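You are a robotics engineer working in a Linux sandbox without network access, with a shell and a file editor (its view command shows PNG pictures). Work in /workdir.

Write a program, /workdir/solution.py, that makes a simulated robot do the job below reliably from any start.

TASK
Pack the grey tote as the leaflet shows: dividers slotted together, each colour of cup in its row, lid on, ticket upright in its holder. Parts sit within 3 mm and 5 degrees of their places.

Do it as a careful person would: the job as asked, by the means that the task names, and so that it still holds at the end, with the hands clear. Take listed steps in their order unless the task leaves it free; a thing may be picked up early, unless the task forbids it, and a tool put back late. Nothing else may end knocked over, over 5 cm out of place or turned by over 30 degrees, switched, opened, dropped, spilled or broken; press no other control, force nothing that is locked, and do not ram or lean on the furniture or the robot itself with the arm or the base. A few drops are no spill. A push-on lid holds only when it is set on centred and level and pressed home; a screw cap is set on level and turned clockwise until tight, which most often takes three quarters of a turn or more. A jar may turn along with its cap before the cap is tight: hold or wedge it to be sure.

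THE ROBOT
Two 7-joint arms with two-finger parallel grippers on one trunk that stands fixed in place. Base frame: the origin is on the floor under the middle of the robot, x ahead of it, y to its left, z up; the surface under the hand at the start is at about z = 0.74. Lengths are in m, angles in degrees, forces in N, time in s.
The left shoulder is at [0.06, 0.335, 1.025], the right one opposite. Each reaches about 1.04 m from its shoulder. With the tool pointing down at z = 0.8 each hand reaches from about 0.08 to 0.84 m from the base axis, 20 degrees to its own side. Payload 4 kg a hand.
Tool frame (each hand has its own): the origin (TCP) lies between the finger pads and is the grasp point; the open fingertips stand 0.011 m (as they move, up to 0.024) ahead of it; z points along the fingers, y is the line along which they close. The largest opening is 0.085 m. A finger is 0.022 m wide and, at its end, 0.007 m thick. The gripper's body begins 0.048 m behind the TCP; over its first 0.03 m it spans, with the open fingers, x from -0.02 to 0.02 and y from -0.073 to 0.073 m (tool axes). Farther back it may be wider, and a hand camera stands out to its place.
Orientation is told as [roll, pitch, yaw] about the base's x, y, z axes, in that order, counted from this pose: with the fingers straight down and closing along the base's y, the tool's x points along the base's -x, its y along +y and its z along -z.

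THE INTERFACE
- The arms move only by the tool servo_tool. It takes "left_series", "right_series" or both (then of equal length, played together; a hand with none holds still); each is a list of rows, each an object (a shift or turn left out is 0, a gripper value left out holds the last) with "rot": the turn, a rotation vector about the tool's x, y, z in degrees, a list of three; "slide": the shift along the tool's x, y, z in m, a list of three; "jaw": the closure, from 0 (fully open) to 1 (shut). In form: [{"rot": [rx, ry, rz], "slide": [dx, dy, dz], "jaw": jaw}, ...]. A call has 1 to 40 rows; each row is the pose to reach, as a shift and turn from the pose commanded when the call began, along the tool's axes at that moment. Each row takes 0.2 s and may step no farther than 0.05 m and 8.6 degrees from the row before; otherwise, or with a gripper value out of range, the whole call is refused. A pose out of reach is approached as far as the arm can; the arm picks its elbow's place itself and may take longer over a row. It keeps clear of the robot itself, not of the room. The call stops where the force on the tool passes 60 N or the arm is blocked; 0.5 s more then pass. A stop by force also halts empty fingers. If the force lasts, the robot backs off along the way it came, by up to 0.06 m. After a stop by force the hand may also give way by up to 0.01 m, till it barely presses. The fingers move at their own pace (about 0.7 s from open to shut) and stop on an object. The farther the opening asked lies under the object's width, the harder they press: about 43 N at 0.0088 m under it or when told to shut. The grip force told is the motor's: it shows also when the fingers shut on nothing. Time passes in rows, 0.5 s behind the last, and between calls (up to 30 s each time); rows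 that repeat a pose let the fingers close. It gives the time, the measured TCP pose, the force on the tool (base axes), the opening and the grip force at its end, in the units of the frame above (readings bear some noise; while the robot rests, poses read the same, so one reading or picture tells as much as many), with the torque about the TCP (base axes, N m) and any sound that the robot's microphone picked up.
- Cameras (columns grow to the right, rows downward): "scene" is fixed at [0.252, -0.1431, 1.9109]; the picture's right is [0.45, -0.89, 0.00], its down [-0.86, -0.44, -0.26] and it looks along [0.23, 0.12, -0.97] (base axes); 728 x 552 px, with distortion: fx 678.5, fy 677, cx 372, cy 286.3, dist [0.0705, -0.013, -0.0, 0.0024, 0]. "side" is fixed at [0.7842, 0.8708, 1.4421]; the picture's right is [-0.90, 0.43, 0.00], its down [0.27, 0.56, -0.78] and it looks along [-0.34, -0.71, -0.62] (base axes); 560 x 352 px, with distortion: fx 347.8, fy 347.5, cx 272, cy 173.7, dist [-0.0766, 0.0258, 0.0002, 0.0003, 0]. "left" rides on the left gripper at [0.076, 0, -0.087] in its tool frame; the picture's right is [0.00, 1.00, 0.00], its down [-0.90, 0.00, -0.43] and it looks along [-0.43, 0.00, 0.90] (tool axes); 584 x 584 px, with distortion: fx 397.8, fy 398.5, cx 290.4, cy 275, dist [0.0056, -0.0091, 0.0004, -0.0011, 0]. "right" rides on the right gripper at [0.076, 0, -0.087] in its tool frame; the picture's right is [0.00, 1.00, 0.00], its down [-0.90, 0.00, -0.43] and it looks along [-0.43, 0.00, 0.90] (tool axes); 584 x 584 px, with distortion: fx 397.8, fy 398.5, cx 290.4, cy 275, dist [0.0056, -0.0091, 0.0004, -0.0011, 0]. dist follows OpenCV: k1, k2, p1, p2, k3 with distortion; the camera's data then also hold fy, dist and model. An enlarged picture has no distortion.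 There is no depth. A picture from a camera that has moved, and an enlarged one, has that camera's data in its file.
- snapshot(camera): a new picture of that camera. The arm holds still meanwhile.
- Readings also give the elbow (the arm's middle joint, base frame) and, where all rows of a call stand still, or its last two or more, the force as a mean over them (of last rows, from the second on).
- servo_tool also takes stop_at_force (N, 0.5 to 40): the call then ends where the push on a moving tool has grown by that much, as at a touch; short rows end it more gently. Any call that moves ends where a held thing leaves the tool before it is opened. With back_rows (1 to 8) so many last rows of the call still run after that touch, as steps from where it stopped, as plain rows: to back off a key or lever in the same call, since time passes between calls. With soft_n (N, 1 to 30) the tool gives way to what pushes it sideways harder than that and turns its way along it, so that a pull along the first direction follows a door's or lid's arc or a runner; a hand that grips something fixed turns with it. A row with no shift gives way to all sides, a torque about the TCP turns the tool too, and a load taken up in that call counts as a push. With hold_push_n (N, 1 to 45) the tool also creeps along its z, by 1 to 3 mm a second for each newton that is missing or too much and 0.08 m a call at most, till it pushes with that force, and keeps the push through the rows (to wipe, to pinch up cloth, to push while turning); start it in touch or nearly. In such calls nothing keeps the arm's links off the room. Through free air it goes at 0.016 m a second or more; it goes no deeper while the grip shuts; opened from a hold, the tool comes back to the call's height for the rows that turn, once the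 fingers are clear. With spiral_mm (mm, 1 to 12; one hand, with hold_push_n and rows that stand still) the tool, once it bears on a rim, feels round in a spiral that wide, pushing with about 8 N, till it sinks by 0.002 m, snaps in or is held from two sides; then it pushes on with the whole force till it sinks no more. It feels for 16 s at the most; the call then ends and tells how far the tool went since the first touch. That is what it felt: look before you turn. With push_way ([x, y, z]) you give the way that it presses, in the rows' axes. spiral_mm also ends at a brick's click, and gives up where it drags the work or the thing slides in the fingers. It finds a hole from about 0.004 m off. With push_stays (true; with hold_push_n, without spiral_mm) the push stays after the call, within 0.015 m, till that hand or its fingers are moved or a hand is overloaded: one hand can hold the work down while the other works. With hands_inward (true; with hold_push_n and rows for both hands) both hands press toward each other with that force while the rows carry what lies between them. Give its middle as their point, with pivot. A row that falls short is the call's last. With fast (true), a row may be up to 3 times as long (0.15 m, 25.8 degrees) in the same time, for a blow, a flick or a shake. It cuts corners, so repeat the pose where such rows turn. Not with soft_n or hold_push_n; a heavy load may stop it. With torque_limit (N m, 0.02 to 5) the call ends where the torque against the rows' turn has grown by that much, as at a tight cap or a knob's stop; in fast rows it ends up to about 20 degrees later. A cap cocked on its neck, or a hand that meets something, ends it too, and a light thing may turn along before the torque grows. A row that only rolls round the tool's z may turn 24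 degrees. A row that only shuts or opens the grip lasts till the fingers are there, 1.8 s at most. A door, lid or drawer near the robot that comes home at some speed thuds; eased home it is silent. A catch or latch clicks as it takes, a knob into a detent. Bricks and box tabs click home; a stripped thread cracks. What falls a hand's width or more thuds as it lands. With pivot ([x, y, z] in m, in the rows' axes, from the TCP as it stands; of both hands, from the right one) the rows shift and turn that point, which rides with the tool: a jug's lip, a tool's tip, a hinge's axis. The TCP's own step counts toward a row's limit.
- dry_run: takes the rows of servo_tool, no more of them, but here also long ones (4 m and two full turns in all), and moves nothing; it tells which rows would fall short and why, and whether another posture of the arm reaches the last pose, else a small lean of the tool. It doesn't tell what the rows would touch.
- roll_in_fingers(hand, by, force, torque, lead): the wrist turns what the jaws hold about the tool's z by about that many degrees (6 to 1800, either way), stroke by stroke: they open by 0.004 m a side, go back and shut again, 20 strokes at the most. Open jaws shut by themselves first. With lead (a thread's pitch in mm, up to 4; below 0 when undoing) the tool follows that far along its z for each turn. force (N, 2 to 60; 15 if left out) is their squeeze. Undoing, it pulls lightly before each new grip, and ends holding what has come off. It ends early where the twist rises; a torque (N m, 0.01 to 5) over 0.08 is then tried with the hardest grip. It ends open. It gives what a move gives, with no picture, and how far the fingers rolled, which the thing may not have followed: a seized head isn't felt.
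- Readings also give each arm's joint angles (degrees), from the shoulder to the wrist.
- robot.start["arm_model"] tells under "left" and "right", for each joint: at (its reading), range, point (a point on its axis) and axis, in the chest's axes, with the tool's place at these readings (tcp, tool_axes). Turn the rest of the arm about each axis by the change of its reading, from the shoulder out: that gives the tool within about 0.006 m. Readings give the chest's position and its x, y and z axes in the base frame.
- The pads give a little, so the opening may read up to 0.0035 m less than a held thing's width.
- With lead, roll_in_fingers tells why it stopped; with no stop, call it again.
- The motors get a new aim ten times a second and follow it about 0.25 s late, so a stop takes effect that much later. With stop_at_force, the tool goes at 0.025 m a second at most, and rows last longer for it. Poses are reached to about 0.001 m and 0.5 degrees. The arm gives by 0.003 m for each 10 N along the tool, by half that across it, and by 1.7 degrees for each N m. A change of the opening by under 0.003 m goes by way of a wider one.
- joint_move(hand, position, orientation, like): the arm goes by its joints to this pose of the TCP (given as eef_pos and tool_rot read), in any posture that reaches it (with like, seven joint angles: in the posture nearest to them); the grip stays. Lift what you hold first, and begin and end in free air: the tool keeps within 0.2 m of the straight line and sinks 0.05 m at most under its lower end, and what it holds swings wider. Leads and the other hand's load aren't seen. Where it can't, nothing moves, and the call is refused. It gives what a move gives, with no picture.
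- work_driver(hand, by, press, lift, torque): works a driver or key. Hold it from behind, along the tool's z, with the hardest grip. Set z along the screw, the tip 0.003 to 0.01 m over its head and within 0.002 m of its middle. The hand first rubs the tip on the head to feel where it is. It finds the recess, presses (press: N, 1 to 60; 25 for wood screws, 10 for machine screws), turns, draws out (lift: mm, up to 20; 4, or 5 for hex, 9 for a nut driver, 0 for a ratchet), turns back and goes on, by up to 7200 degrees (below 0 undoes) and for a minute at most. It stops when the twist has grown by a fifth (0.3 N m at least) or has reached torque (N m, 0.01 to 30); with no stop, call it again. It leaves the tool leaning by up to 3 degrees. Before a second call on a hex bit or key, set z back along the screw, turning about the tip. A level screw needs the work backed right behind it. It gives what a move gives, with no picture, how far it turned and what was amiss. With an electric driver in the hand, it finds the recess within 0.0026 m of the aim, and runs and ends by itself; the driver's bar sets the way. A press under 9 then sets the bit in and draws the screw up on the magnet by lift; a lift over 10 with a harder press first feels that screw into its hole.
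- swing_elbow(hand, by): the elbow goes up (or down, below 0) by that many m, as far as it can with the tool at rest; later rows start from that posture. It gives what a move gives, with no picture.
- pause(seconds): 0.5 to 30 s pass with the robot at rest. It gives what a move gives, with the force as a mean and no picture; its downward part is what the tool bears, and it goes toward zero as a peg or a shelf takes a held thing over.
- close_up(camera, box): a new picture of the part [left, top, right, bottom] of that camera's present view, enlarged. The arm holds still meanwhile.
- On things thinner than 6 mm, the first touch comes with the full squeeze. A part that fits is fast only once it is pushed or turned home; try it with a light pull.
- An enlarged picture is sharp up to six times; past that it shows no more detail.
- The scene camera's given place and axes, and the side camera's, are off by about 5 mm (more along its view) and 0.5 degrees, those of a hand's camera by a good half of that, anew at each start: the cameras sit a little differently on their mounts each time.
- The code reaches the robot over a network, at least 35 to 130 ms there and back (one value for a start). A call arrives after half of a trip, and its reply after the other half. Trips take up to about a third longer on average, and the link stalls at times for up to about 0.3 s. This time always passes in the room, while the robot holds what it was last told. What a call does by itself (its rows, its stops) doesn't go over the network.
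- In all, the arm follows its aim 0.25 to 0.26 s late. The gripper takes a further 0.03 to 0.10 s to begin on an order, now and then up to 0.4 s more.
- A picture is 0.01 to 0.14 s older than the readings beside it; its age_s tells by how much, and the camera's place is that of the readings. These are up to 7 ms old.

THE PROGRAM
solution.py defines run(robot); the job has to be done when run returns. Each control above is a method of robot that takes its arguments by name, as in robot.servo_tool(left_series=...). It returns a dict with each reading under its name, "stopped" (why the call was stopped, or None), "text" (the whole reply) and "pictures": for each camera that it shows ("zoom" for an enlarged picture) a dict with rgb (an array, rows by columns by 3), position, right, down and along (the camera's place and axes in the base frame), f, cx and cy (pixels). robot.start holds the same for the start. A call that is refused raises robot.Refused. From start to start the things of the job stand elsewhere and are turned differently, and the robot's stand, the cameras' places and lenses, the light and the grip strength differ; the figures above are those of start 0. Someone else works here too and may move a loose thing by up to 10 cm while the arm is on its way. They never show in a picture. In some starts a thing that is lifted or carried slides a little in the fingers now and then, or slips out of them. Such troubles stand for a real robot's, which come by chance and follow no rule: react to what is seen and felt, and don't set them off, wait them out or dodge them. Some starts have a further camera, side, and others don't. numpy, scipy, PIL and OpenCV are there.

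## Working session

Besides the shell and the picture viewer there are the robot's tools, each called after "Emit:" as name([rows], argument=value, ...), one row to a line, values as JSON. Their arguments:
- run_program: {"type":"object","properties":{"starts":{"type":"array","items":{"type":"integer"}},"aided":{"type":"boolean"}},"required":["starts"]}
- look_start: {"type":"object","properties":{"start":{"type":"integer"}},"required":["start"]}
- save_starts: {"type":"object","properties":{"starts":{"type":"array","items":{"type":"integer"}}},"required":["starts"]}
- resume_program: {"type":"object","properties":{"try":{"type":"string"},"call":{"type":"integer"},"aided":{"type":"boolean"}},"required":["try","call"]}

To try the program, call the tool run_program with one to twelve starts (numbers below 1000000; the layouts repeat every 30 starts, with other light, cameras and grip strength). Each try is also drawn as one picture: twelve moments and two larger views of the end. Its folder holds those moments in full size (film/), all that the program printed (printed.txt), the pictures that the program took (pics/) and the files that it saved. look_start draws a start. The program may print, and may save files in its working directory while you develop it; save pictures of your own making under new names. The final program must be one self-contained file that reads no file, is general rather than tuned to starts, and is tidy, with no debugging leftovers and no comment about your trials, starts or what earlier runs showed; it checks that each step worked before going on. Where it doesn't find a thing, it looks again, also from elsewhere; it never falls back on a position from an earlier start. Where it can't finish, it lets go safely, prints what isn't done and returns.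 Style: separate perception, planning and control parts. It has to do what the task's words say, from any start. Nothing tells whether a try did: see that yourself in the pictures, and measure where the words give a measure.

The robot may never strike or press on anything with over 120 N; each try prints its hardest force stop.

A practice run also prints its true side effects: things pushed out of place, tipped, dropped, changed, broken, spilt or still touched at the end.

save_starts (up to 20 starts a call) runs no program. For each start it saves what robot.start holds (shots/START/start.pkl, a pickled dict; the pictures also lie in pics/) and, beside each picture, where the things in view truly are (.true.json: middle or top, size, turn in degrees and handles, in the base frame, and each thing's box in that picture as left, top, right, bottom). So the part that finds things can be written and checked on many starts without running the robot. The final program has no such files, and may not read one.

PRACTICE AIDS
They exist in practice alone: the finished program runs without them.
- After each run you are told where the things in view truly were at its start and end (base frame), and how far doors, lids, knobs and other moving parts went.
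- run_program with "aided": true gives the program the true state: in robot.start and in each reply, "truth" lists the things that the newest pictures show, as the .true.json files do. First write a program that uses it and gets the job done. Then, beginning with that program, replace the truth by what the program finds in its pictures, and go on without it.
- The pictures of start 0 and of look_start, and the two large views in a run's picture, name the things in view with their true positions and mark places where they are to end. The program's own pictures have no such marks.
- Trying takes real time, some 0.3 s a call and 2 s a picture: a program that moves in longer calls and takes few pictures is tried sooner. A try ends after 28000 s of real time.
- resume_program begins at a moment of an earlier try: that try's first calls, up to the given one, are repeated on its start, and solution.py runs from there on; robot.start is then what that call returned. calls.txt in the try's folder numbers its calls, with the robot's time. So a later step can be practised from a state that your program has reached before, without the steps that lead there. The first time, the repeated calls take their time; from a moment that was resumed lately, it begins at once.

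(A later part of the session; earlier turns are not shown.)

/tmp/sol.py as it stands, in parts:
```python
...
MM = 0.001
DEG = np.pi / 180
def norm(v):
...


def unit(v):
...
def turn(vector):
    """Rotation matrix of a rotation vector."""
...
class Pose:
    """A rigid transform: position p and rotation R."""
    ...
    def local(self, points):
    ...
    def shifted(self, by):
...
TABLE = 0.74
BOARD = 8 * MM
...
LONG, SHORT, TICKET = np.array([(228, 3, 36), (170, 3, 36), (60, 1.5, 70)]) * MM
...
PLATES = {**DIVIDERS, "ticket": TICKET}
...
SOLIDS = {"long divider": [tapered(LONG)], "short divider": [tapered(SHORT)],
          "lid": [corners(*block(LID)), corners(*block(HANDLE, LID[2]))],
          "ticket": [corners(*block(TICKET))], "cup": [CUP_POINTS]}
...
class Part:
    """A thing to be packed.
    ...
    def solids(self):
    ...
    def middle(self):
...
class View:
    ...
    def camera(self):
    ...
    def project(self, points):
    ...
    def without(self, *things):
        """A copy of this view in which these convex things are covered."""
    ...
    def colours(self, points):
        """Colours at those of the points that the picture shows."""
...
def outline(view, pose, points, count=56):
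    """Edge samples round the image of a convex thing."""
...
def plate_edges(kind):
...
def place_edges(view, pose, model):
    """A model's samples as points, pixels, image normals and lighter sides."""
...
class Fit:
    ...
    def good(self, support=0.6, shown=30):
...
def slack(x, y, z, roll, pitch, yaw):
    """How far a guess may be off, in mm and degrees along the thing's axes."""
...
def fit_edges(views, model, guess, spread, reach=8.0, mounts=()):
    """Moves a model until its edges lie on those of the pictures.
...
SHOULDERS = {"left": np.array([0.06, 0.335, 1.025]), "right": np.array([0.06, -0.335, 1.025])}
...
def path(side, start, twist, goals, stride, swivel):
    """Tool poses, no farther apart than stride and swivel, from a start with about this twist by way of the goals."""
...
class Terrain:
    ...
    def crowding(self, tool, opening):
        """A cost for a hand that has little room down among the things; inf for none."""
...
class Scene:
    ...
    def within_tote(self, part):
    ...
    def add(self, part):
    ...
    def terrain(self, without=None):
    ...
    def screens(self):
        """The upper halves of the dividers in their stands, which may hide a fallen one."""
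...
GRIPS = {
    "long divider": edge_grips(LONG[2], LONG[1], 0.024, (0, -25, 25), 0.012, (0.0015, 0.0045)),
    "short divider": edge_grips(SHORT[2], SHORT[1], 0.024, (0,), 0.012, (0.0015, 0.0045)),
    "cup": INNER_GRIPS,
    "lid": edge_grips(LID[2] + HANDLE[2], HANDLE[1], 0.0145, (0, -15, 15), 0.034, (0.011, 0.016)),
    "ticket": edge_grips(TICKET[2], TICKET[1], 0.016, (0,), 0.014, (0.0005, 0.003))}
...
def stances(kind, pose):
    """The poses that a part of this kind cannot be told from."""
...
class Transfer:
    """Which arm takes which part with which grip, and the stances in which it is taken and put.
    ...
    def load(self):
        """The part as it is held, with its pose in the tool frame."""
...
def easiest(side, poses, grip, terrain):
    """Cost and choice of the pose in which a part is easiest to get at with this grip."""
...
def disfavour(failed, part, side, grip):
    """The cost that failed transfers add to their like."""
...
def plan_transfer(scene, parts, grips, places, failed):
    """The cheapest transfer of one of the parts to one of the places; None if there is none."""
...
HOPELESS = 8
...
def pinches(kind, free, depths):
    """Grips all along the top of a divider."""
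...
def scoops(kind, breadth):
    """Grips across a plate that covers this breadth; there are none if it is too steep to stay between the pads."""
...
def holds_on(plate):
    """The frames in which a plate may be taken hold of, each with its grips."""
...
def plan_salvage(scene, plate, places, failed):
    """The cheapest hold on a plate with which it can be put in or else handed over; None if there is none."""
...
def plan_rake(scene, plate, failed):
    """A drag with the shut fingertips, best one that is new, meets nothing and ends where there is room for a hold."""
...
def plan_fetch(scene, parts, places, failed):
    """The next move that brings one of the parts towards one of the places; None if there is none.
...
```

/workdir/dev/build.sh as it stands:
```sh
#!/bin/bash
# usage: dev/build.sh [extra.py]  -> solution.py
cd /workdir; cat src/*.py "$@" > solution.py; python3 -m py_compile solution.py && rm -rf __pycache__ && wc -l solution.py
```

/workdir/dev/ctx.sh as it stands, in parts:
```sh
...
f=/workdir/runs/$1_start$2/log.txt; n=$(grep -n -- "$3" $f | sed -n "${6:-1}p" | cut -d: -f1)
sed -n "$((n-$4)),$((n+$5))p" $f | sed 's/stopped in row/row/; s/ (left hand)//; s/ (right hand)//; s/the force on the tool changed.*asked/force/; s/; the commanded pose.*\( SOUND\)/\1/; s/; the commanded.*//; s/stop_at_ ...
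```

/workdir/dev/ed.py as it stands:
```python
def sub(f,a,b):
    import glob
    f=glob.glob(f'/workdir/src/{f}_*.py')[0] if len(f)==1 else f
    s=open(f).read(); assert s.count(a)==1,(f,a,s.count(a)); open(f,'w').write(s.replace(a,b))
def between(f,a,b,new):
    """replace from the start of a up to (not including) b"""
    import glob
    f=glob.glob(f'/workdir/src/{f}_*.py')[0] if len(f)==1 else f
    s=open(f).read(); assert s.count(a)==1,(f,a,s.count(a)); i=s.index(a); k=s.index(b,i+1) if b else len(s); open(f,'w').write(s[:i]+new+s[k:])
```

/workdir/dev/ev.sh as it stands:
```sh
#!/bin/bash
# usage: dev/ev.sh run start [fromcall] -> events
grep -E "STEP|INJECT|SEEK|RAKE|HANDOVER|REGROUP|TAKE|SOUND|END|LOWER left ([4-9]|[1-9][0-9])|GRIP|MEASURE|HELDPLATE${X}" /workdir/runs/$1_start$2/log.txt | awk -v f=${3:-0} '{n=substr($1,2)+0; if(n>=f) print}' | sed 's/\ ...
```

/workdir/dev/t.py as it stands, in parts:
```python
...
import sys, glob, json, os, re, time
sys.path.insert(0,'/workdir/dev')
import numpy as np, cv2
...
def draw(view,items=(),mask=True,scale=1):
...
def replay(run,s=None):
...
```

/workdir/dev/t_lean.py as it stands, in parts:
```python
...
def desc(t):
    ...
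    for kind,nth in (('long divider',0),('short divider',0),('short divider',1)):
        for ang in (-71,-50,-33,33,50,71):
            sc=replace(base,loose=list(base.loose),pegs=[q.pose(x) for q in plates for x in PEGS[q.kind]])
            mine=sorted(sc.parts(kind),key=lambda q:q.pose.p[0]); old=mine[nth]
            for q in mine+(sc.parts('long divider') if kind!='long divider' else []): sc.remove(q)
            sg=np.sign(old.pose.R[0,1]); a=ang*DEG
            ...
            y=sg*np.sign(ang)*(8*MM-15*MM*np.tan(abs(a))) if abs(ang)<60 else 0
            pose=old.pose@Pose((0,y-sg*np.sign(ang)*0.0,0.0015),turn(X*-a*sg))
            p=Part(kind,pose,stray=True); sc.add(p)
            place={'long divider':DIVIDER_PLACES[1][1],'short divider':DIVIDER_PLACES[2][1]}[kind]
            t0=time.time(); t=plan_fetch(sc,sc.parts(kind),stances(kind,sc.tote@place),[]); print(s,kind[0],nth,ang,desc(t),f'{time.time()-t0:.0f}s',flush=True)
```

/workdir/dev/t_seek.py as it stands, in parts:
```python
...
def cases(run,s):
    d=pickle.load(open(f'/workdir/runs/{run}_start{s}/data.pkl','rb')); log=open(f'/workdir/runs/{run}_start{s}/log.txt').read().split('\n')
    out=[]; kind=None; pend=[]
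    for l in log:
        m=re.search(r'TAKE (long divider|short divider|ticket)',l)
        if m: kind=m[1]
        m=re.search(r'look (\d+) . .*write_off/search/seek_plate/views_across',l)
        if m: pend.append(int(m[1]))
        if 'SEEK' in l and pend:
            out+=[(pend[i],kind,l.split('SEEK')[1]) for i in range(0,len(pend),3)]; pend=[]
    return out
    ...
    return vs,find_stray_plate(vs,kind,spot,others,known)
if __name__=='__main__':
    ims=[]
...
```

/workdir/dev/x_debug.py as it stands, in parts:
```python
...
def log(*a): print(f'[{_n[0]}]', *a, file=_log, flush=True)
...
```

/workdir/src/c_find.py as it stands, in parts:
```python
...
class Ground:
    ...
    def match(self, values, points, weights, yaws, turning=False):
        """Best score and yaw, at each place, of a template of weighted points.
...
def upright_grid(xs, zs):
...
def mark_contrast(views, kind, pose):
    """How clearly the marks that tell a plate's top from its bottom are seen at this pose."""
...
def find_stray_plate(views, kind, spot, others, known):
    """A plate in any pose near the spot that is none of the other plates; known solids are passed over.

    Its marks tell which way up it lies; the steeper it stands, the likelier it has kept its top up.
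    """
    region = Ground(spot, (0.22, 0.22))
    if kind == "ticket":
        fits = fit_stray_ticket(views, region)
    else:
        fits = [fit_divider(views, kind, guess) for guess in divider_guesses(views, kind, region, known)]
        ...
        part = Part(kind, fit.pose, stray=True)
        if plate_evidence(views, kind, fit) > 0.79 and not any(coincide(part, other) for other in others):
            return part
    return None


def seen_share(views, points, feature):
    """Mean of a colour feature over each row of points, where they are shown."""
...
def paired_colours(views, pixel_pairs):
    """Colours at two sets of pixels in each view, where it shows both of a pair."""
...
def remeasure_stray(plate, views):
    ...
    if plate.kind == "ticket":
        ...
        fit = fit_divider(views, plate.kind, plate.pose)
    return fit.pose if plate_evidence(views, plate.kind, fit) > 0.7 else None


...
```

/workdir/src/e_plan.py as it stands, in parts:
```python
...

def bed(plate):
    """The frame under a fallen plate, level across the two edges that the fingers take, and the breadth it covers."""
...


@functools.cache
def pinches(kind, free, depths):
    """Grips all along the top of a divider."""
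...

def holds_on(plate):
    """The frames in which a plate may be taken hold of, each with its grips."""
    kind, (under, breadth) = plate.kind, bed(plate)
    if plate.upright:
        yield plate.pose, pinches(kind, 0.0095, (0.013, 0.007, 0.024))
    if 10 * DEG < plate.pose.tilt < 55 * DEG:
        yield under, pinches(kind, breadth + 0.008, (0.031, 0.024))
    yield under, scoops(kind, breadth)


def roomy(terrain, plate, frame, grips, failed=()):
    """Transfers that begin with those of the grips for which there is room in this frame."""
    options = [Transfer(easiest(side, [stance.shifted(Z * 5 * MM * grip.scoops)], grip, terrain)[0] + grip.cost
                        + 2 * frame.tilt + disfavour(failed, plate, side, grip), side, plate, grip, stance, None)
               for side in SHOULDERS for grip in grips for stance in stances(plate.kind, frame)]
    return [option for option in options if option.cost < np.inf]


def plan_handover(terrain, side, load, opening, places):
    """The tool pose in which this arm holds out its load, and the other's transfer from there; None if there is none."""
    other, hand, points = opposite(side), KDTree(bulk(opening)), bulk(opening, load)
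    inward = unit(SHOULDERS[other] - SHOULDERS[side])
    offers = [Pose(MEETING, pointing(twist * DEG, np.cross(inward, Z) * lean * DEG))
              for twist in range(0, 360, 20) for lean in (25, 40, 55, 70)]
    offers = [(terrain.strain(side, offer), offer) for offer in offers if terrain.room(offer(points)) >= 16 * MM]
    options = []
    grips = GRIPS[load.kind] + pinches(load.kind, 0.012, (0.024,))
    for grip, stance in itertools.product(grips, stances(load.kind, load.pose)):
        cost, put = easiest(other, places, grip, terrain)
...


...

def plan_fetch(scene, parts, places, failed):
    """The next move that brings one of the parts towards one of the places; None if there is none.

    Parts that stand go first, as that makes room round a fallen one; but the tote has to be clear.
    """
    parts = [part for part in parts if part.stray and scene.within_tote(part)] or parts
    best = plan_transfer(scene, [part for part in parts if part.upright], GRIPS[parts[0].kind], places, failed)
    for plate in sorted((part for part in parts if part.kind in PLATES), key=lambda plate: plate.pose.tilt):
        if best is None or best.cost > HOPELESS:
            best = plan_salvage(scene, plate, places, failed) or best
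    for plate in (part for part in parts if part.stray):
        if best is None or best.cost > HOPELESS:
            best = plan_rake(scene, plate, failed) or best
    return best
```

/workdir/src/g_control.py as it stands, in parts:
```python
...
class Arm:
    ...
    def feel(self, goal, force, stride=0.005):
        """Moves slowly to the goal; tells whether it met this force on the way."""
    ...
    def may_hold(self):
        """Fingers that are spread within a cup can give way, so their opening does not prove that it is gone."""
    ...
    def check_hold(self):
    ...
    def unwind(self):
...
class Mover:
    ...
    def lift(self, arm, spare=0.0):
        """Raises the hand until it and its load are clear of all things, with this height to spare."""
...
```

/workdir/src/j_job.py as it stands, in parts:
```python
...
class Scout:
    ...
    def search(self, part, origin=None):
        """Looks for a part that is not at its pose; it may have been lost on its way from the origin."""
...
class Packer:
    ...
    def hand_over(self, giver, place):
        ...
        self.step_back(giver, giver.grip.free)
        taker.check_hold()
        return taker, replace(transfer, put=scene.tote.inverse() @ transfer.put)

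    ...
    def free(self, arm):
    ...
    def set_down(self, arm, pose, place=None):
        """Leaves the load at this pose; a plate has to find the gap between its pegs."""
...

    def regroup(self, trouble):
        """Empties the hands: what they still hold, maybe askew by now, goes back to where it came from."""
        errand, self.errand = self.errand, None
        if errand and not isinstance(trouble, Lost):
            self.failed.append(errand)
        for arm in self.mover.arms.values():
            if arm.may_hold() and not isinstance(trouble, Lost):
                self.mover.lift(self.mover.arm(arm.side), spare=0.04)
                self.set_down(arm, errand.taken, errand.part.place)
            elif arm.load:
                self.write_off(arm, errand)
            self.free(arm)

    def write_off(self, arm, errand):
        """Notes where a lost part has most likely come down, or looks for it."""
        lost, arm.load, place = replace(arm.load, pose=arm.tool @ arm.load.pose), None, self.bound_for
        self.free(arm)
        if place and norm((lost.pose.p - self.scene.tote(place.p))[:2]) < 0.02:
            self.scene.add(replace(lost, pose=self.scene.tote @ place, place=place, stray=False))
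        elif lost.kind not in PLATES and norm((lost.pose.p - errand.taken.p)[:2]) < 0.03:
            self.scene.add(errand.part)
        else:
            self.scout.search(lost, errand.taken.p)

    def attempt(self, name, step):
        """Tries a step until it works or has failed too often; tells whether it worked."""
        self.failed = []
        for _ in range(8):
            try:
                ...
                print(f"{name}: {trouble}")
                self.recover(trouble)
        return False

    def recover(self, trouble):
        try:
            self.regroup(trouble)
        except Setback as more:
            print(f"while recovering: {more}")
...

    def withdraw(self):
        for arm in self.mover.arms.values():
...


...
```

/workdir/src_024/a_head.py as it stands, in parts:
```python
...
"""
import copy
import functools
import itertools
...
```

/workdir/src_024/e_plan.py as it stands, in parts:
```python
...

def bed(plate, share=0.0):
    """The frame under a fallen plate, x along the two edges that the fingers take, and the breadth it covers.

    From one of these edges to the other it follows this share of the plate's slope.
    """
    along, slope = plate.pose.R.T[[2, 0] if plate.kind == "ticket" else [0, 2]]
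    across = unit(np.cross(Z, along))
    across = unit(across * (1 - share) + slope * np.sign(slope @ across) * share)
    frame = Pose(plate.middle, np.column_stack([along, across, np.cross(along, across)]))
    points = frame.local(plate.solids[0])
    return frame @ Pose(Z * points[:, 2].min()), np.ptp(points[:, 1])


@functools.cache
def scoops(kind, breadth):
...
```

```bash
cd /workdir; L(){ awk -v a=$3 -v b=$4 '{n=substr($1,2)+0; if(n>=a && n<=b) print}' runs/$1_start$2/log.txt | sed "s/{'stop_at_force': /{/; s/servo //; s/  */ /g; s/stopped in row//" | cut -c1-${W:-135}; }; declare -f L > dev/L.sh; L 025 123 487 503; N=30 dev/ev.sh 025 126 120 | grep -v STEP; N=36 dev/ev.sh 025 140 60 | grep -v STEP
```

```text
[487] l 16 [ 358.7 401.6 1020.7] w46.5 el5 F [0. 0. 0.2] J [-9, 8, 25, 107, -20, 78, -46] L449 
[488] l 9 [ 278.6 580.3 1000.7] w46.5 el4 F [-0.4 0.3 -0.1] J [-23, 6, 30, 109, -4, 65, 8] L435 
[489] r 16 [586.4 -99.3 881.4] w2.6 el64 F [-0.4 -0.3 -0.3] J [175, -65, 106, 69, 62, 90, 4] L616 
[490] swing r 0 [586.1 -99.3 881.3] w2.6 el64 F [ 0. -0.2 -0.4] J [175, -65, 106, 69, 62, 90, 4] L615 
[491] r 2 [ 592.4 -102.8 877.6] w2.6 el77 F [ 0.3 0.3 -0.5] J [175, -72, 95, 67, 72, 99, 5] L623 
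[492] swing r 0 [ 592.3 -102.8 878. ] w2.6 el77 F [ 0.6 -0.7 -0.1] J [175, -71, 95, 67, 72, 99, 5] L623 
[493] r 4 [ 592.8 -104.3 877. ] w2.6 el77 F [-0.4 0.5 -0.9] J [175, -72, 95, 67, 72, 98, 5] L622 
[494] look 132 r pack/fill/slot_divider/bring
[494] TOTE [565.8 -40.7 740. ] yaw -16.8 tilt 0.0
[495] r 3 [ 594.8 -106.1 874.5] w2.6 el76 F [0.7 0.1 0.6] J [175, -72, 95, 67, 73, 99, 6] L624 
[496] swing r 0 [ 594.9 -106.3 874.6] w2.6 el76 F [0.3 0.1 0.1] J [175, -72, 95, 67, 73, 99, 6] L624 
[497] r 4 [ 596.7 -108. 872.5] w2.6 el77 F [-0.9 0. 0.2] J [175, -72, 96, 67, 73, 99, 6] L625 
[497] SETBACK lower the right arm did not get there: it fell short
[497] REGROUP the right arm did not get there: it fell short
[498] r 4 [ 597. -110. 892.7] w2.6 el76 F [0. 0.2 0.5] J [175, -70, 95, 65, 72, 100, 7] L630 
[499] swing r 0 [ 597. -110. 892.4] w2.6 el77 F [-0.4 -0.4 -0.6] J [175, -70, 95, 65, 72, 100, 7] L629 
[500] r 2 [ 596. -110.4 907. ] w2.6 el77 F [ 0.3 -1.2 -0.8] J [175, -70, 94, 65, 72, 102, 7] L631 
[501] r 2 [ 597.6 -110.4 904.6] w2.6 el76 F [-0.8 -0.4 0.6] J [175, -69, 95, 64, 71, 101, 8] L632 
[502] swing r 0 [ 597.5 -110.8 904.4] w2.6 el76 F [-1. -0.4 0.3] J [175, -69, 95, 64, 71, 101, 8] L632 
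[503] r 4 [ 598. -112.2 902.3] w2.6 el76 F [-0.6 0.5 -0.3] J [175, -69, 95, 65, 71, 100, 8] L631 
[503] SETBACK regroup the right arm did not get there: it fell short
[128] GRIP 36.1
[129] INJECT straight
[131] REGROUP injected
[138] SEEK long [605.5 240.3 748.2] yaw 88.7 tilt 85.0
[144] MEASURE long [605.6 240.3 748.3] yaw 88.7 tilt 85.1 shift [0.2 0.  0.1]
[144] TAKE long [605.6 240.3 748.3] yaw 88.7 tilt 85.1 left c2.3 x-75S f47 p-0
[150] GRIP 36.1
[151] HANDOVER
[155] HELDPLATE [ 2.4 -0.5 -0.2  2.  -0.3  0. ]
[161] GRIP 3.1
[170] LOWER left 27.4
[170] REGROUP the long does not go in
[198] SEEK long [447.9 235.5 740.1] yaw 90.5 tilt 62.4
[206] MEASURE long [447.2 232.9 737.8] yaw 89.9 tilt 63.5 shift [-0.7 -2.6 -2.3]
[206] RAKE left [463.3 232.8 751.4] yaw 179.9 tilt 0.0 [-14.2 -14.1   0. ]
[209] LOWER left 4.0
[219] SEEK long [465.  238.1 778. ] yaw 89.9 tilt 42.6
[231] SEEK long [467.6 270.8 746.7] yaw 89.6 tilt 29.0
[231] REGROUP the long is no longer where it was
[239] MEASURE long [467.8 271.8 746.5] yaw 89.6 tilt 29.1 shift [ 0.2  1.  -0.3]
[239] RAKE left [477.3 362.9 778.6] yaw -90.4 tilt 0.0 [-20.    0.2   0. ]
[243] LOWER left 7.2
[253] SEEK long [467.6 268.7 746.2] yaw 89.6 tilt 30.1
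[261] MEASURE long [467.9 270.8 746.5] yaw 89.5 tilt 30.7 shift [0.3 2.2 0.4]
[280] REGROUP no arm can bring a long to its place
[289] MEASURE long [467.8 271.1 746.3] yaw 89.5 tilt 30.8 shift [-0.1  0.3 -0.2]
[307] REGROUP no arm can bring a long to its place
[316] MEASURE long [467.9 272.  746.5] yaw 89.5 tilt 30.3 shift [0.  0.9 0.2]
[334] REGROUP no arm can bring a long to its place
[343] MEASURE long [467.8 271.  746.5] yaw 89.5 tilt 30.6 shift [-0.1 -1.  -0.1]
[61] MEASURE long [509.9 411.8 747.6] yaw -90.7 tilt 0.0 shift [ 0.9 -0.7 -0. ]
[65] GRIP 2.8
[66] INJECT tilted
[68] REGROUP injected
[75] SEEK long [508.6 403.1 760.9] yaw 89.4 tilt 50.2
[81] MEASURE long [508.6 403.4 760.4] yaw 89.4 tilt 49.2 shift [-0.   0.2 -0.5]
[81] TAKE long [508.6 403.4 760.4] yaw 89.4 tilt 49.2 left c2.8 x-8R f37 p-30
[87] GRIP 16.4
[87] REGROUP the fingers missed the long
[96] MEASURE long [504.4 403.3 760.9] yaw 89.3 tilt 47.1 shift [-4.2 -0.1  0.5]
[96] RAKE left [517.5 403.2 782.7] yaw -90.7 tilt 0.0 [-14.3 -14.    0. ]
[108] SEEK long [504.2 403.3 760.9] yaw 89.3 tilt 51.9
[114] MEASURE long [504.1 403.2 761. ] yaw 89.3 tilt 51.3 shift [-0.2 -0.1  0.1]
[114] RAKE left [518.1 403.  780.5] yaw -90.7 tilt 0.0 [-14.   14.3   0. ]
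[117] LOWER left 4.9
[125] SEEK long [504.2 403.4 760.6] yaw 89.3 tilt 50.1
[131] MEASURE long [503.9 403.4 761. ] yaw 89.3 tilt 50.5 shift [-0.3 -0.1  0.3]
[131] RAKE left [517.8 403.2 780.8] yaw 179.3 tilt 0.0 [-14.3 -14.    0. ]
[134] LOWER left 8.2
[142] SEEK long [504.2 403.4 760.7] yaw 89.3 tilt 49.6
[148] MEASURE long [504.2 403.2 760.7] yaw 89.3 tilt 50.0 shift [-0.  -0.2 -0. ]
[148] RAKE left [518.  403.  781.1] yaw -90.7 tilt 0.0 [ -0.2 -20.    0. ]
[160] SEEK long [505.9 400.9 761.2] yaw 89.6 tilt 50.0
[166] MEASURE long [505.7 400.7 760.8] yaw 89.7 tilt 50.2 shift [-0.2 -0.1 -0.4]
[166] RAKE left [519.5 400.7 780.7] yaw -90.3 tilt 0.0 [-20.    0.1   0. ]
[169] LOWER left 4.8
[177] SEEK long [506.  400.8 760.4] yaw 89.6 tilt 49.3
[195] REGROUP no arm can bring a long to its place
[202] MEASURE long [506.  400.9 760.6] yaw 89.6 tilt 49.2 shift [0.  0.1 0.2]
[202] RAKE left [519.6 400.8 781.2] yaw -90.4 tilt 0.0 [-14.1  14.2   0. ]
[205] LOWER left 4.6
[213] SEEK long [505.8 400.6 760.7] yaw 89.7 tilt 49.4
[219] MEASURE long [505.8 400.8 760.8] yaw 89.7 tilt 50.2 shift [-0.   0.1  0.2]
[219] RAKE left [519.6 400.7 780.8] yaw -90.3 tilt 0.0 [-14.2 -14.1   0. ]
[222] LOWER left 4.5
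[230] SEEK long [505.8 400.7 760.6] yaw 89.7 tilt 49.7
```

```bash
cd /workdir; . dev/L.sh; L 025 123 478 487 | cut -c1-110; cat > dev/t_ghost.py <<'EOF'
"""features of the plates that seek_plate found"""
import sys; sys.path.insert(0,'/workdir/dev')
from t import *
import multiprocessing as mp
def one(d):
    run,s=re.match(r'.*runs/(\d+)_start(\d+)',d).groups(); R=replay(run,s); last=None; out=[]
    for l in open(d+'/log.txt'):
        m=re.search(r'look (\d+) ',l)
        if m: last=int(m[1])
        m=re.match(r'\[(\d+)\] SEEK (\w+ divider) \[(.*)\] yaw (\S+) tilt (\S+)',l)
        if m:
            p=np.array(m[3].split(),float)*MM; yaw,tilt=float(m[4])*DEG,float(m[5])*DEG; kind=m[2]
            vs=[R[last-2+j] for j in range(3)]; vs=[v.without(*vs[0].scene.screens()) for v in vs]
            fits=[fit_edges(vs,plate_edges(kind),Pose(p,turn(Z*yaw)@turn(X*sg*tilt)),slack(1,1,1,2,2,1),3) for sg in (-1,1)]
            f=max(fits,key=lambda f:f.support); out.append((run,s,int(m[1]),last-2,kind,f.pose.p,f.pose.R,f.support,f.shown))
    return out
if __name__=='__main__':
    with mp.Pool(2) as P_: res=sum(P_.map(one,sorted(glob.glob('/workdir/runs/02[45]_start*'))),[])
    pickle.dump(res,open('/tmp/ghost.pkl','wb')); print(len(res))
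EOF
python3 dev/t_ghost.py
```

```text
[478] look 131 l pack/fill/hand_over
[478] HELDPLATE [ 2.1 3.2 -0.6 -2. 0.1 -0.2]
[479] r 10 [ 417. -53.8 1050.6] w25.8 el5 F [ 0.4 -0.2 1.1] J [144, -8, 124, 113, -33, 45, -2] L423 
[480] r 4 [ 417.7 -27.3 1013.9] w25.8 el11 F [ 0.9 -0.2 0.5] J [153, -14, 124, 116, -28, 33, -8] L408 
[481] r 2 {6} [430.4 -8.8 986.3] w25.8 el16 F [ 0.1 0.2 -0.6] J [161, -20, 128, 116, -23, 27, -12] L408 
[481] LOWER left -1.0
[482] r 1 [430.5 -8.8 987.5] w25.8 el16 F [ 0.3 -0.4 0.5] J [161, -20, 128, 116, -23, 27, -12] L409 
[483] r 1 [429.4 -8.4 987.3] w25.8 el16 F [-0.4 -0.6 0.1] J [161, -20, 128, 116, -23, 27, -12] L408 
[484] r 1 [429.3 -8.3 986.4] w2.6 el16 F [-0.3 -0.1 -0.1] J [161, -20, 128, 116, -23, 27, -12] L408 
[484] GRIP 2.6
[485] l 1 [ 500.3 1.6 1000.8] w46.5 el7 F [ 0.1 0.1 -0.2] J [20, 31, 15, 102, -72, 68, -124] L473 
[486] l 9 [ 500.7 82.8 1057.9] w46.5 el8 F [-0.8 0.2 -0.2] J [12, 25, 18, 99, -64, 79, -128] L488 
[487] l 16 [ 358.7 401.6 1020.7] w46.5 el5 F [0. 0. 0.2] J [-9, 8, 25, 107, -20, 78, -46] L449 
125
```

```bash
cd /workdir; cat > dev/t_ghost2.py <<'EOF'
import sys; sys.path.insert(0,'/workdir/dev')
from t import *
import multiprocessing as mp
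def one(c):
    run,s,call,i,kind,p,Rm,sup,shown=c; R=replay(run,s); vs=[R[i+j] for j in range(3)]; vs=[v.without(*vs[0].scene.screens()) for v in vs]; pose=Pose(p,Rm)
    L=PLATES[kind][0]/MM; pts=pose(upright_grid(np.linspace(-L/2+6,L/2-6,40),np.linspace(5,31,7))); feats=[]; cols=[]
    for v in vs:
        if abs(unit(pose.local(v.camera.p))[1])>0.25:
            c_=v.colours(pts)
            if len(c_)>20: cols.append(c_)
    al=np.concatenate(cols) if cols else np.zeros((1,3))
    chroma=(al[:,0]-al[:,2])/(al.sum(1)+30); green=(al[:,1]-(al[:,0]+al[:,2])/2)/(al.sum(1)+30)
    mark=max(mark_contrast(vs,kind,q) for q in (pose,pose@Pose(Z*.036,turn(Y*np.pi))))
    ridge=[]
    for v in vs:
        b=v.project(pose(outline(v,pose,SOLIDS[kind][0],90)[:,0])); e=place_edges(v,pose,plate_edges(kind)); n=e[2]; mid=v.project(pose(Z*.018)); n=n*np.sign(((mid-b)*n).sum(1))[:,None]
        i_,o_=paired_colours([v],lambda v:[b+2*n,b-3*n]); ridge+=list(i_.min(1)>1.1*o_.min(1))
    im=draw(vs[0],[(pose,plate_edges(kind),(255,0,255))],mask=False)
    return (run,s,call,kind[0],p*1000,pose.tilt/DEG,sup,mark,np.median(al,0),np.mean((abs(chroma)<0.04)&(abs(green)<0.025)),np.mean(ridge))
if __name__=='__main__':
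    with mp.Pool(2) as P_: res=P_.map(one,pickle.load(open('/tmp/ghost.pkl','rb')))
    pickle.dump(res,open('/tmp/ghost2.pkl','wb')); seen=[]
    for r in res:
        if any(r[:2]==q[:2] and norm(r[4]-q[4])<9 and abs(r[5]-q[5])<8 for q in seen): continue
        seen.append(r); print(r[0][1:],r[1],r[2],r[3],'%.0f,%.0f,%.0f'%tuple(r[4]),'t%.0f s%.2f m%.1f'%r[5:8],'%.0f,%.0f,%.0f'%tuple(r[8]),'n%.2f b%.2f'%r[9:])
EOF
python3 dev/t_ghost2.py | paste - - | column -t -s$'\t' | cut -c1-150
```

```text
bash: column: command not found
```

```bash
cd /workdir; python3 - <<'EOF'
import pickle, numpy as np
seen=[]
for r in pickle.load(open('/tmp/ghost2.pkl','rb')):
    if any(r[:2]==q[:2] and np.linalg.norm(r[4]-q[4])<9 and abs(r[5]-q[5])<8 for q in seen): continue
    seen.append(r); print(r[0][1:],r[1],r[2],r[3],'%.0f,%.0f,%.0f'%tuple(r[4]),'t%.0f s%.2f m%.1f'%r[5:8],'%.0f,%.0f,%.0f'%tuple(r[8]),'n%.2f b%.2f'%r[9:])
EOF
```

```text
24 122 77 l 569,362,795 t155 s0.58 m1.5 214,218,220 n0.92 b0.41
24 122 143 l 585,361,754 t55 s0.60 m0.6 203,206,208 n0.92 b0.21
24 122 181 l 591,365,750 t94 s0.91 m1.0 224,228,231 n0.97 b0.97
24 122 211 l 592,331,752 t96 s0.82 m1.0 229,233,236 n0.97 b0.96
24 122 243 l 603,334,745 t80 s0.53 m1.0 217,221,224 n0.97 b0.74
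24 122 255 l 591,315,752 t94 s0.79 m0.9 236,240,243 n0.97 b0.97
24 123 76 l 619,314,748 t0 s0.93 m1.2 102,100,94 n0.97 b0.95
24 123 88 l 611,315,748 t33 s0.79 m1.2 136,138,138 n0.96 b0.94
24 123 145 l 644,282,748 t32 s0.90 m1.5 171,174,175 n0.98 b0.96
24 123 201 l 632,283,749 t32 s0.91 m1.5 178,181,182 n0.98 b0.95
24 123 225 l 639,291,747 t33 s0.89 m1.4 175,177,178 n0.98 b0.94
24 123 346 l 659,281,748 t32 s0.91 m1.4 173,176,177 n0.98 b0.95
24 123 419 l 667,288,748 t32 s0.91 m1.5 167,169,170 n0.98 b0.96
24 125 73 l 584,344,783 t180 s0.84 m0.2 96,98,101 n0.98 b0.96
24 125 143 l 559,343,755 t34 s0.86 m0.1 89,81,71 n0.19 b0.84
24 125 169 l 575,342,783 t180 s0.85 m0.2 119,118,116 n0.98 b0.96
24 125 197 l 565,333,824 t166 s0.63 m0.2 163,143,116 n0.03 b0.48
24 125 211 l 576,343,783 t164 s0.81 m0.2 102,94,87 n0.47 b0.78
24 125 247 l 606,-66,795 t85 s0.59 m0.4 91,114,119 n0.00 b0.01
24 125 300 l 477,375,749 t117 s0.75 m0.0 91,112,116 n0.08 b0.56
24 125 342 l 575,388,797 t128 s0.48 m0.8 85,91,83 n0.21 b0.38
24 125 370 l 591,330,748 t21 s0.82 m0.1 106,106,109 n0.71 b0.67
24 125 386 l 567,341,818 t166 s0.76 m0.1 117,103,91 n0.28 b0.79
24 125 399 l 550,335,790 t121 s0.47 m0.8 125,115,101 n0.21 b0.61
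24 125 411 l 503,414,748 t28 s0.72 m0.2 78,87,81 n0.12 b0.23
24 125 422 l 561,341,814 t155 s0.56 m0.5 108,104,99 n0.57 b0.82
24 126 79 l 596,266,748 t0 s0.95 m0.6 78,78,78 n0.97 b0.95
24 126 101 l 606,246,748 t86 s0.78 m1.0 165,174,192 n0.03 b0.96
24 126 223 s 560,275,764 t93 s0.93 m2.0 165,174,191 n0.03 b0.95
24 126 271 s 579,219,745 t13 s0.70 m0.2 101,102,107 n1.00 b0.85
24 126 328 s 591,299,763 t94 s0.32 m1.8 163,172,189 n0.05 b0.80
24 140 76 l 492,312,757 t87 s0.33 m1.5 190,197,210 n0.97 b0.63
24 140 126 l 485,219,781 t95 s0.18 m1.6 193,200,213 n0.90 b0.53
24 140 196 s 486,420,756 t6 s0.40 m0.3 117,115,112 n0.98 b0.54
24 140 245 s 369,466,742 t93 s0.91 m1.1 192,198,211 n0.97 b0.97
24 140 407 s 376,472,743 t93 s0.87 m1.1 197,203,217 n0.97 b0.92
24 147 73 l 481,349,749 t0 s0.89 m0.7 87,84,82 n0.95 b0.95
24 147 118 l 491,368,748 t0 s0.93 m0.1 108,103,99 n0.98 b0.95
24 147 204 s 383,401,752 t108 s0.87 m1.7 203,204,213 n1.00 b0.96
24 147 246 s 447,381,764 t92 s0.75 m1.3 195,196,205 n0.99 b0.97
24 147 433 s 494,6,809 t149 s0.56 m0.9 81,86,98 n0.04 b0.32
24 147 534 s 557,210,735 t62 s0.78 m0.1 58,68,70 n0.11 b0.32
24 147 565 s 352,316,775 t146 s0.59 m0.5 77,92,93 n0.11 b0.12
24 147 599 s 548,150,797 t81 s0.58 m0.6 75,79,88 n0.28 b0.66
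24 147 640 s 764,146,738 t29 s0.83 m0.0 0,0,0 n1.00 b0.57
25 122 75 l 522,367,759 t51 s0.75 m1.4 188,190,189 n1.00 b1.00
25 122 286 l 519,372,743 t29 s0.63 m0.4 126,121,113 n0.80 b0.34
25 122 313 l 513,361,748 t1 s0.83 m1.1 116,112,105 n0.98 b0.81
25 122 387 s 505,374,761 t0 s0.93 m0.1 142,138,129 n0.97 b0.81
25 122 442 s 479,407,755 t14 s0.81 m0.2 123,118,109 n0.78 b0.90
25 122 459 s 473,403,773 t2 s0.81 m0.0 166,142,113 n0.00 b0.62
25 122 473 s 472,409,752 t4 s0.82 m0.1 126,122,112 n0.81 b0.60
25 122 503 s 428,303,747 t38 s0.63 m0.8 100,115,108 n0.11 b0.36
25 122 525 s 678,247,746 t68 s0.84 m0.1 162,139,104 n0.00 b0.53
25 122 542 s 800,166,749 t19 s0.93 m0.0 0,0,0 n1.00 b0.50
25 122 560 s 684,250,740 t69 s0.79 m0.1 154,131,99 n0.00 b0.54
25 122 605 s 674,244,746 t30 s0.77 m0.0 0,0,0 n1.00 b0.00
25 123 77 l 629,313,760 t23 s0.92 m1.3 160,162,162 n0.98 b0.96
25 123 125 l 585,313,786 t92 s0.88 m1.7 216,221,225 n0.98 b0.98
25 123 186 s 570,362,763 t90 s0.84 m2.2 204,209,212 n0.99 b0.94
25 123 240 s 580,328,741 t6 s0.24 m0.9 107,94,73 n0.14 b0.07
25 123 252 s 576,327,768 t93 s0.83 m1.3 221,227,230 n1.00 b0.85
25 123 543 s 627,-63,761 t14 s0.30 m0.0 0,0,0 n1.00 b0.77
25 123 559 s 507,-24,780 t2 s0.55 m1.2 70,80,88 n0.06 b0.38
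25 123 608 s 529,-33,773 t84 s0.43 m0.8 82,92,101 n0.19 b0.35
25 123 722 s 566,-44,789 t20 s0.40 m0.9 85,94,102 n0.25 b0.53
25 125 73 l 624,343,751 t94 s0.82 m0.9 209,218,229 n0.98 b0.96
25 125 121 l 622,342,749 t85 s0.80 m0.9 212,222,235 n0.98 b0.96
25 125 238 l 587,85,770 t13 s0.27 m0.1 109,118,129 n0.11 b0.31
25 125 314 s 541,102,788 t77 s0.61 m0.4 119,134,154 n0.00 b0.49
25 125 425 s 534,390,760 t86 s0.29 m1.4 222,232,245 n0.99 b0.74
25 125 608 s 603,65,781 t92 s0.36 m0.7 101,112,129 n0.04 b0.47
25 125 625 s 715,90,760 t0 s0.72 m0.3 89,100,116 n0.01 b0.74
25 125 679 s 679,84,781 t26 s0.62 m0.4 109,120,137 n0.02 b0.47
25 126 82 l 604,244,748 t86 s0.82 m1.0 160,169,185 n0.03 b0.96
25 126 198 l 448,236,739 t63 s0.59 m1.5 66,79,83 n0.09 b0.62
25 126 219 l 465,238,778 t43 s0.48 m0.8 78,79,72 n0.15 b0.54
25 126 231 l 468,271,747 t29 s0.72 m0.2 99,88,76 n0.17 b0.80
25 140 75 l 509,403,761 t50 s0.99 m2.2 179,185,197 n0.99 b1.00
25 140 444 l 523,404,755 t2 s0.77 m0.2 106,105,104 n1.00 b0.70
25 147 79 l 507,351,748 t0 s0.92 m0.8 98,95,93 n0.96 b0.95
25 147 133 l 484,362,761 t0 s0.94 m1.2 115,110,108 n0.98 b0.80
25 147 192 s 374,399,739 t89 s0.74 m1.1 208,209,218 n0.98 b0.84
25 147 251 s 426,390,761 t0 s0.90 m0.2 123,118,115 n0.97 b0.85
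```

```bash
cd /workdir; python3 - <<'EOF'
import sys; sys.path.insert(0,'/workdir/dev')
from ed import *
between('c','def plate_evidence','def pale_bands','''def divider_likeness(views, kind, pose):
    """How well the image of a divider at this pose is a patch without colour that is lighter than what is round it."""
    def inside_and_outside(view):
        _, pixels, normals, _ = place_edges(view, pose, plate_edges(kind))
        inward = normals * np.sign(((view.project(pose(Z * LONG[2] / 2)) - pixels) * normals).sum(1))[:, None]
        return pixels + 2 * inward, pixels - 3 * inward

    inside, outside = paired_colours(views, inside_and_outside)
    face = pose(upright_grid(np.linspace(-0.47, 0.47, 40) * PLATES[kind][0] / MM, range(6, 31, 4)))
    grey = seen_share(views, face[None], lambda rgb: np.ptp(rgb, axis=-1) < 0.2 * rgb.max(-1))[0]
    return grey * np.sum(inside.min(1) > 1.1 * outside.min(1)) / (len(inside) + 1)


def plate_evidence(views, kind, fit):
    """How sure a plate is at the fitted pose: a clear outline or clear marks make up for the other."""
    alike = kind == "ticket" or divider_likeness(views, kind, fit.pose) > 0.55
    return (alike and fit.good(0.35, 120)) * (fit.support + 0.5 * min(1, mark_contrast(views, kind, fit.pose)))


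''')
EOF
cat > /tmp/q.py <<'EOF'
import sys; sys.path.insert(0,'/workdir/dev')
from t import *
import multiprocessing as mp
def one(c):
    run,s,call,i,kind,p,Rm,sup,shown=c; R=replay(run,s); vs=[R[i+j] for j in range(3)]; vs=[v.without(*vs[0].scene.screens()) for v in vs]; pose=Pose(p,Rm)
    f=max((fit_edges(vs,plate_edges(kind),pose@Pose(R=turn(Y*a*DEG)),slack(1,1,1,2,2,1),3) for a in (0,-3,3,-6,6,-9,9,-13,13)),key=lambda f:f.support)
    return f'{run[1:]}/{s}/{call} s{f.support:.2f} L{divider_likeness(vs,kind,f.pose):.2f}'
if __name__=='__main__':
    C=pickle.load(open('/tmp/ghost.pkl','rb')); seen=[]
    for r in C:
        if not any(r[:2]==q[:2] and norm(r[5]-q[5])<.009 and abs(r[6][2,2]-q[6][2,2])<.1 for q in seen): seen.append(r)
    with mp.Pool(2) as P_: res=P_.map(one,seen)
    res.sort(key=lambda r:r[-4:]); print('; '.join(res))
EOF
python3 /tmp/q.py
```

```text
24/125/247 s0.59 L0.00; 25/122/525 s0.85 L0.00; 25/122/560 s0.81 L0.00; 25/122/605 s0.78 L0.00; 25/123/240 s0.36 L0.01; 25/125/625 s0.72 L0.02; 24/125/300 s0.75 L0.04; 24/147/565 s0.60 L0.08; 25/125/314 s0.61 L0.08; 24/125/342 s0.48 L0.09; 25/125/608 s0.38 L0.09; 25/126/198 s0.59 L0.09; 25/126/219 s0.47 L0.09; 24/125/411 s0.72 L0.11; 24/125/399 s0.47 L0.16; 25/125/238 s0.28 L0.20; 24/122/143 s0.61 L0.21; 24/125/197 s0.72 L0.21; 25/126/231 s0.71 L0.21; 25/123/559 s0.55 L0.22; 24/147/433 s0.55 L0.26; 25/123/608 s0.43 L0.26; 25/125/679 s0.63 L0.28; 25/122/286 s0.63 L0.30; 25/122/503 s0.65 L0.30; 24/147/534 s0.78 L0.33; 24/122/77 s0.60 L0.38; 25/122/459 s0.81 L0.41; 24/140/126 s0.25 L0.45; 25/123/722 s0.40 L0.45; 24/125/143 s0.86 L0.49; 25/122/542 s0.93 L0.50; 24/125/386 s0.75 L0.53; 24/140/196 s0.55 L0.55; 24/147/599 s0.58 L0.55; 24/147/640 s0.83 L0.58; 24/125/370 s0.83 L0.59; 24/140/76 s0.34 L0.63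; 25/125/425 s0.36 L0.68; 25/140/444 s0.77 L0.70; 24/122/243 s0.52 L0.73; 25/147/133 s0.95 L0.79; 25/122/313 s0.83 L0.80; 25/122/387 s0.93 L0.80; 24/126/328 s0.40 L0.83; 24/147/259 s0.87 L0.83; 25/147/192 s0.74 L0.83; 25/147/251 s0.90 L0.84; 24/126/271 s0.70 L0.85; 25/122/442 s0.81 L0.85; 25/123/252 s0.84 L0.85; 25/123/543 s0.80 L0.85; 24/140/407 s0.87 L0.92; 25/123/186 s0.85 L0.92; 24/123/88 s0.78 L0.93; 24/123/201 s0.91 L0.93; 24/123/225 s0.89 L0.93; 24/123/346 s0.91 L0.93; 24/122/211 s0.82 L0.94; 24/122/255 s0.79 L0.94; 24/123/76 s0.93 L0.94; 24/123/145 s0.90 L0.94; 24/123/419 s0.91 L0.94; 24/126/79 s0.95 L0.94; 24/147/73 s0.89 L0.94; 24/147/118 s0.93 L0.94; 25/125/73 s0.82 L0.94; 25/147/79 s0.93 L0.94; 24/122/181 s0.91 L0.95; 24/125/73 s0.84 L0.95; 24/125/169 s0.85 L0.95; 24/126/101 s0.78 L0.95; 24/126/223 s0.95 L0.95; 24/147/204 s0.88 L0.95; 25/123/77 s0.92 L0.95; 25/125/121 s0.80 L0.95; 25/126/82 s0.82 L0.95; 24/140/245 s0.90 L0.96; 24/147/246 s0.76 L0.96; 25/123/125 s0.86 L0.96; 25/122/75 s0.75 L0.99; 25/140/75 s0.99 L0.99
```

```bash
cd /workdir; cat > /tmp/e4.py <<'EOF'
import sys; sys.path.insert(0,'/workdir/dev')
from ed import *
between('c','def plate_evidence','def pale_bands','''def borne_out(views, kind, fit):
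    """Whether a plate is at the fitted pose: a clear outline or clear marks make up for the other."""
    return (fit.good(0.35, 120) and fit.support + 0.5 * min(1, mark_contrast(views, kind, fit.pose)) > 0.72
            and (kind == "ticket" or divider_likeness(views, kind, fit.pose) > 0.62))


''')
sub('c','if plate_evidence(views, kind, fit) > 0.79 and','if borne_out(views, kind, fit) and')
sub('c','plate_evidence(views, plate.kind, fit) > 0.7 else','borne_out(views, plate.kind, fit) else')
between('e','def bed(','@functools.cache\ndef pinches','''def bed(plate, share=0.0):
    """The frame under a fallen plate, x along the two edges that the fingers take, and the breadth it covers.

    From one of these edges to the other it follows this share of the plate's slope.
    """
    along, slope = plate.pose.R.T[[2, 0] if plate.kind == "ticket" else [0, 2]]
    across = unit(np.cross(Z, along))
    across = unit(across * (1 - share) + slope * np.sign(slope @ across) * share)
    frame = Pose(plate.middle, np.column_stack([along, across, np.cross(along, across)]))
    points = frame.local(plate.solids[0])
    return frame @ Pose(Z * points[:, 2].min()), round(np.ptp(points[:, 1]), 3)


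''')
between('e','def holds_on','def plan_handover','''def holds_on(plate):
    """The frames in which a plate may be taken hold of, each with its grips.

    A scoop can follow a plate's slope only where that is perched, with room under its lower edge.
    """
    kind, (under, breadth) = plate.kind, bed(plate)
    if plate.upright:
        yield plate.pose, pinches(kind, 0.0095, (0.013, 0.007, 0.024))
    if 10 * DEG < plate.pose.tilt < 55 * DEG:
        yield under, pinches(kind, breadth + 0.008, (0.031, 0.024))
    perched = plate.solids[0][:, 2].min() > TABLE + 2 * BOARD and 0.4 < abs(plate.pose.R[2, 2]) < 0.92
    for under, breadth in (bed(plate, share) for share in ((0, 0.5, 0.75, 1) if perched else (0,))):
        yield under, scoops(kind, breadth)


def roomy(terrain, plate, frame, grips, failed=()):
    """Transfers that begin with those of the grips for which there is room in this frame, also while they shut."""
    options = []
    for side, grip, stance in itertools.product(SHOULDERS, grips, stances(plate.kind, frame)):
        cost = easiest(side, [stance.shifted(Z * 5 * MM * grip.scoops)], grip, terrain)[0]
        shutting = () if grip.scoops else (grip.free / 2, grip.reads[1])
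        if cost < np.inf and all(terrain.crowding(stance @ grip.tool, opening) < np.inf for opening in shutting):
            cost += grip.cost + 2 * frame.tilt + disfavour(failed, plate, side, grip)
            options.append(Transfer(cost, side, plate, grip, stance, None))
    return options


''')
between('e','def plan_fetch',None,'''def plan_fetch(scene, parts, places, failed):
    """The next move that brings one of the parts towards one of the places; None if there is none.

    The tote has to be clear first. Then go the parts that stand, and plates from the front, as
    that leaves the most room round one that has fallen.
    """
    parts = [part for part in parts if part.stray and scene.within_tote(part)] or parts
    plates = sorted((part for part in parts if part.kind in PLATES), key=lambda plate: plate.middle[0])
    groups = [[plate] for plate in plates] or [parts]
    plans = itertools.chain(
        (plan_transfer(scene, [part for part in group if part.upright], GRIPS[parts[0].kind], places, failed)
         for group in groups),
        (plan_salvage(scene, plate, places, failed) for plate in sorted(plates, key=lambda plate: plate.pose.tilt)),
        (plan_rake(scene, plate, failed) for plate in plates if plate.stray))
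    plan = None
    for plan in filter(None, plans):
        if plan.cost < HOPELESS:
            break
    return plan
''')
sub('j','''        taker.check_hold()
        return taker''','''        if taker.wound:
            taker.unwind()
        taker.check_hold()
        return taker''')
between('j','    def regroup(self','    def write_off','''    def regroup(self, trouble):
        """Empties the hands: what they still hold goes back to where it came from, or else straight down."""
        errand, self.errand = self.errand, None
        if errand and not isinstance(trouble, Lost):
            self.failed.append(errand)
        for arm, way_out in itertools.product(self.mover.arms.values(), (self.take_back, self.put_down)):
            try:
                if arm.may_hold() and not isinstance(trouble, Lost):
                    way_out(arm, errand)
                if arm.load:
                    self.write_off(arm, errand)
                self.free(arm)
            except Setback as more:
                print(f"while recovering: {more}")
                trouble = more

    def take_back(self, arm, errand):
        """The load may hang askew by now, so it is lifted higher than usual."""
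        self.mover.lift(self.mover.arm(arm.side), spare=0.04)
        self.set_down(arm, errand.taken, errand.part.place)

    @staticmethod
    def put_down(arm, _):
        with contextlib.suppress(Setback):
            arm.feel(Pose((*arm.tool.p[:2], TABLE), arm.tool.R), 3)

''')
sub('a','import copy\n','import contextlib\nimport copy\n')
sub('j','''        self.failed = []
        for _ in range(8):''','''        self.errand, self.failed = None, []
        for _ in range(8):''')
sub('j','self.recover(trouble)\n        return False','self.regroup(trouble)\n        return False')
between('j','    def recover(self','    def withdraw','')
sub('/workdir/dev/t_lean.py','''            pose=old.pose@Pose((0,y-sg*np.sign(ang)*0.0,0.0015),turn(X*-a*sg))''','''            pose=old.pose@Pose((0,y,0.0015) if abs(ang)!=51 else (0,0,.0125),turn(X*-a*sg))''')
sub('/workdir/dev/t_lean.py','(-71,-50,-33,33,50,71)','(-51,-50,-33,33,50,51)')
sub('/workdir/dev/t_lean.py',"for q in mine+(sc","for q in mine[:nth+1]+(sc")
sub('/workdir/dev/t_lean.py',"p=Part(kind,pose,stray=True); sc.add(p)","p=Part(kind,pose,stray=True); sc.add(p); desc2=lambda t:t and t.part.stray and f' roll{t.taken.tilt/DEG:.0f}' or ''")
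sub('/workdir/dev/t_lean.py',"desc(t),f","desc(t),desc2(t),f")
EOF
python3 /tmp/e4.py && dev/build.sh dev/x_debug.py dev/x_slips.py; timeout 500 python3 dev/t_lean.py 024:122 024:140 | paste - - - | cut -c1-170
```

```text
2599 solution.py
122 l 0 -51 pinch f12 direct NEIGHBOUR c1.1 x0  0s	122 l 0 -50 pinch f12 direct NEIGHBOUR c1.1 x0  0s	122 l 0 -33 pinch f12 direct NEIGHBOUR c0.8 x0  0s
122 l 0 33 rake c0.6 x0 [-0.05 20.  ]  roll0 4s	122 l 0 50 pinch f10 direct NEIGHBOUR c3.5 x0  1s	122 l 0 51 scoop c4.6 x103  roll19 3s
122 s 0 -51 pinch f12 direct NEIGHBOUR c1.1 x0  0s	122 s 0 -50 pinch f12 direct NEIGHBOUR c1.1 x0  0s	122 s 0 -33 pinch f12 direct NEIGHBOUR c1.1 x0  0s
122 s 0 33 pinch f12 direct NEIGHBOUR c1.5 x0  0s	122 s 0 50 pinch f12 direct NEIGHBOUR c1.5 x0  0s	122 s 0 51 pinch f12 direct NEIGHBOUR c1.5 x0  0s
122 s 1 -51 pinch f12 direct NEIGHBOUR c1.5 x0  0s	122 s 1 -50 pinch f12 direct NEIGHBOUR c1.4 x0  0s	122 s 1 -33 pinch f12 direct NEIGHBOUR c1.4 x0  0s
122 s 1 33 pinch f10 relay NEIGHBOUR c4.4 x-75  2s	122 s 1 50 pinch f10 direct NEIGHBOUR c3.5 x0  1s	122 s 1 51 pinch f10 relay NEIGHBOUR c4.4 x-75  2s
140 l 0 -51 pinch f12 direct NEIGHBOUR c1.1 x0  0s	140 l 0 -50 pinch f12 direct NEIGHBOUR c1.1 x0  0s	140 l 0 -33 pinch f12 direct NEIGHBOUR c0.8 x0  1s
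140 l 0 33 rake c1.1 x0 [ -0.24 -20.  ]  roll0 4s	140 l 0 50 pinch f10 direct NEIGHBOUR c3.5 x0  1s	140 l 0 51 scoop c4.5 x-103  roll20 2s
140 s 0 -51 pinch f12 direct NEIGHBOUR c1.3 x-3  0s	140 s 0 -50 pinch f12 direct NEIGHBOUR c1.3 x-3  0s	140 s 0 -33 pinch f12 direct c2.2 x-10  roll33 0s
140 s 0 33 pinch f12 direct NEIGHBOUR c1.0 x0  1s	140 s 0 50 pinch f12 direct NEIGHBOUR c1.0 x0  1s	140 s 0 51 pinch f12 direct NEIGHBOUR c1.5 x0  1s
140 s 1 -51 pinch f12 direct NEIGHBOUR c1.0 x0  0s	140 s 1 -50 pinch f12 direct NEIGHBOUR c0.9 x0  0s	140 s 1 -33 pinch f12 direct c2.6 x-10  roll33 0s
140 s 1 33 pinch f10 relay NEIGHBOUR c4.6 x-78  4s	140 s 1 50 pinch f10 direct NEIGHBOUR c3.5 x0  1s	140 s 1 51 pinch f10 relay NEIGHBOUR c4.6 x-78  3s
```

```bash
cd /workdir; dev/build.sh dev/x_debug.py
```

```text
2582 solution.py
```

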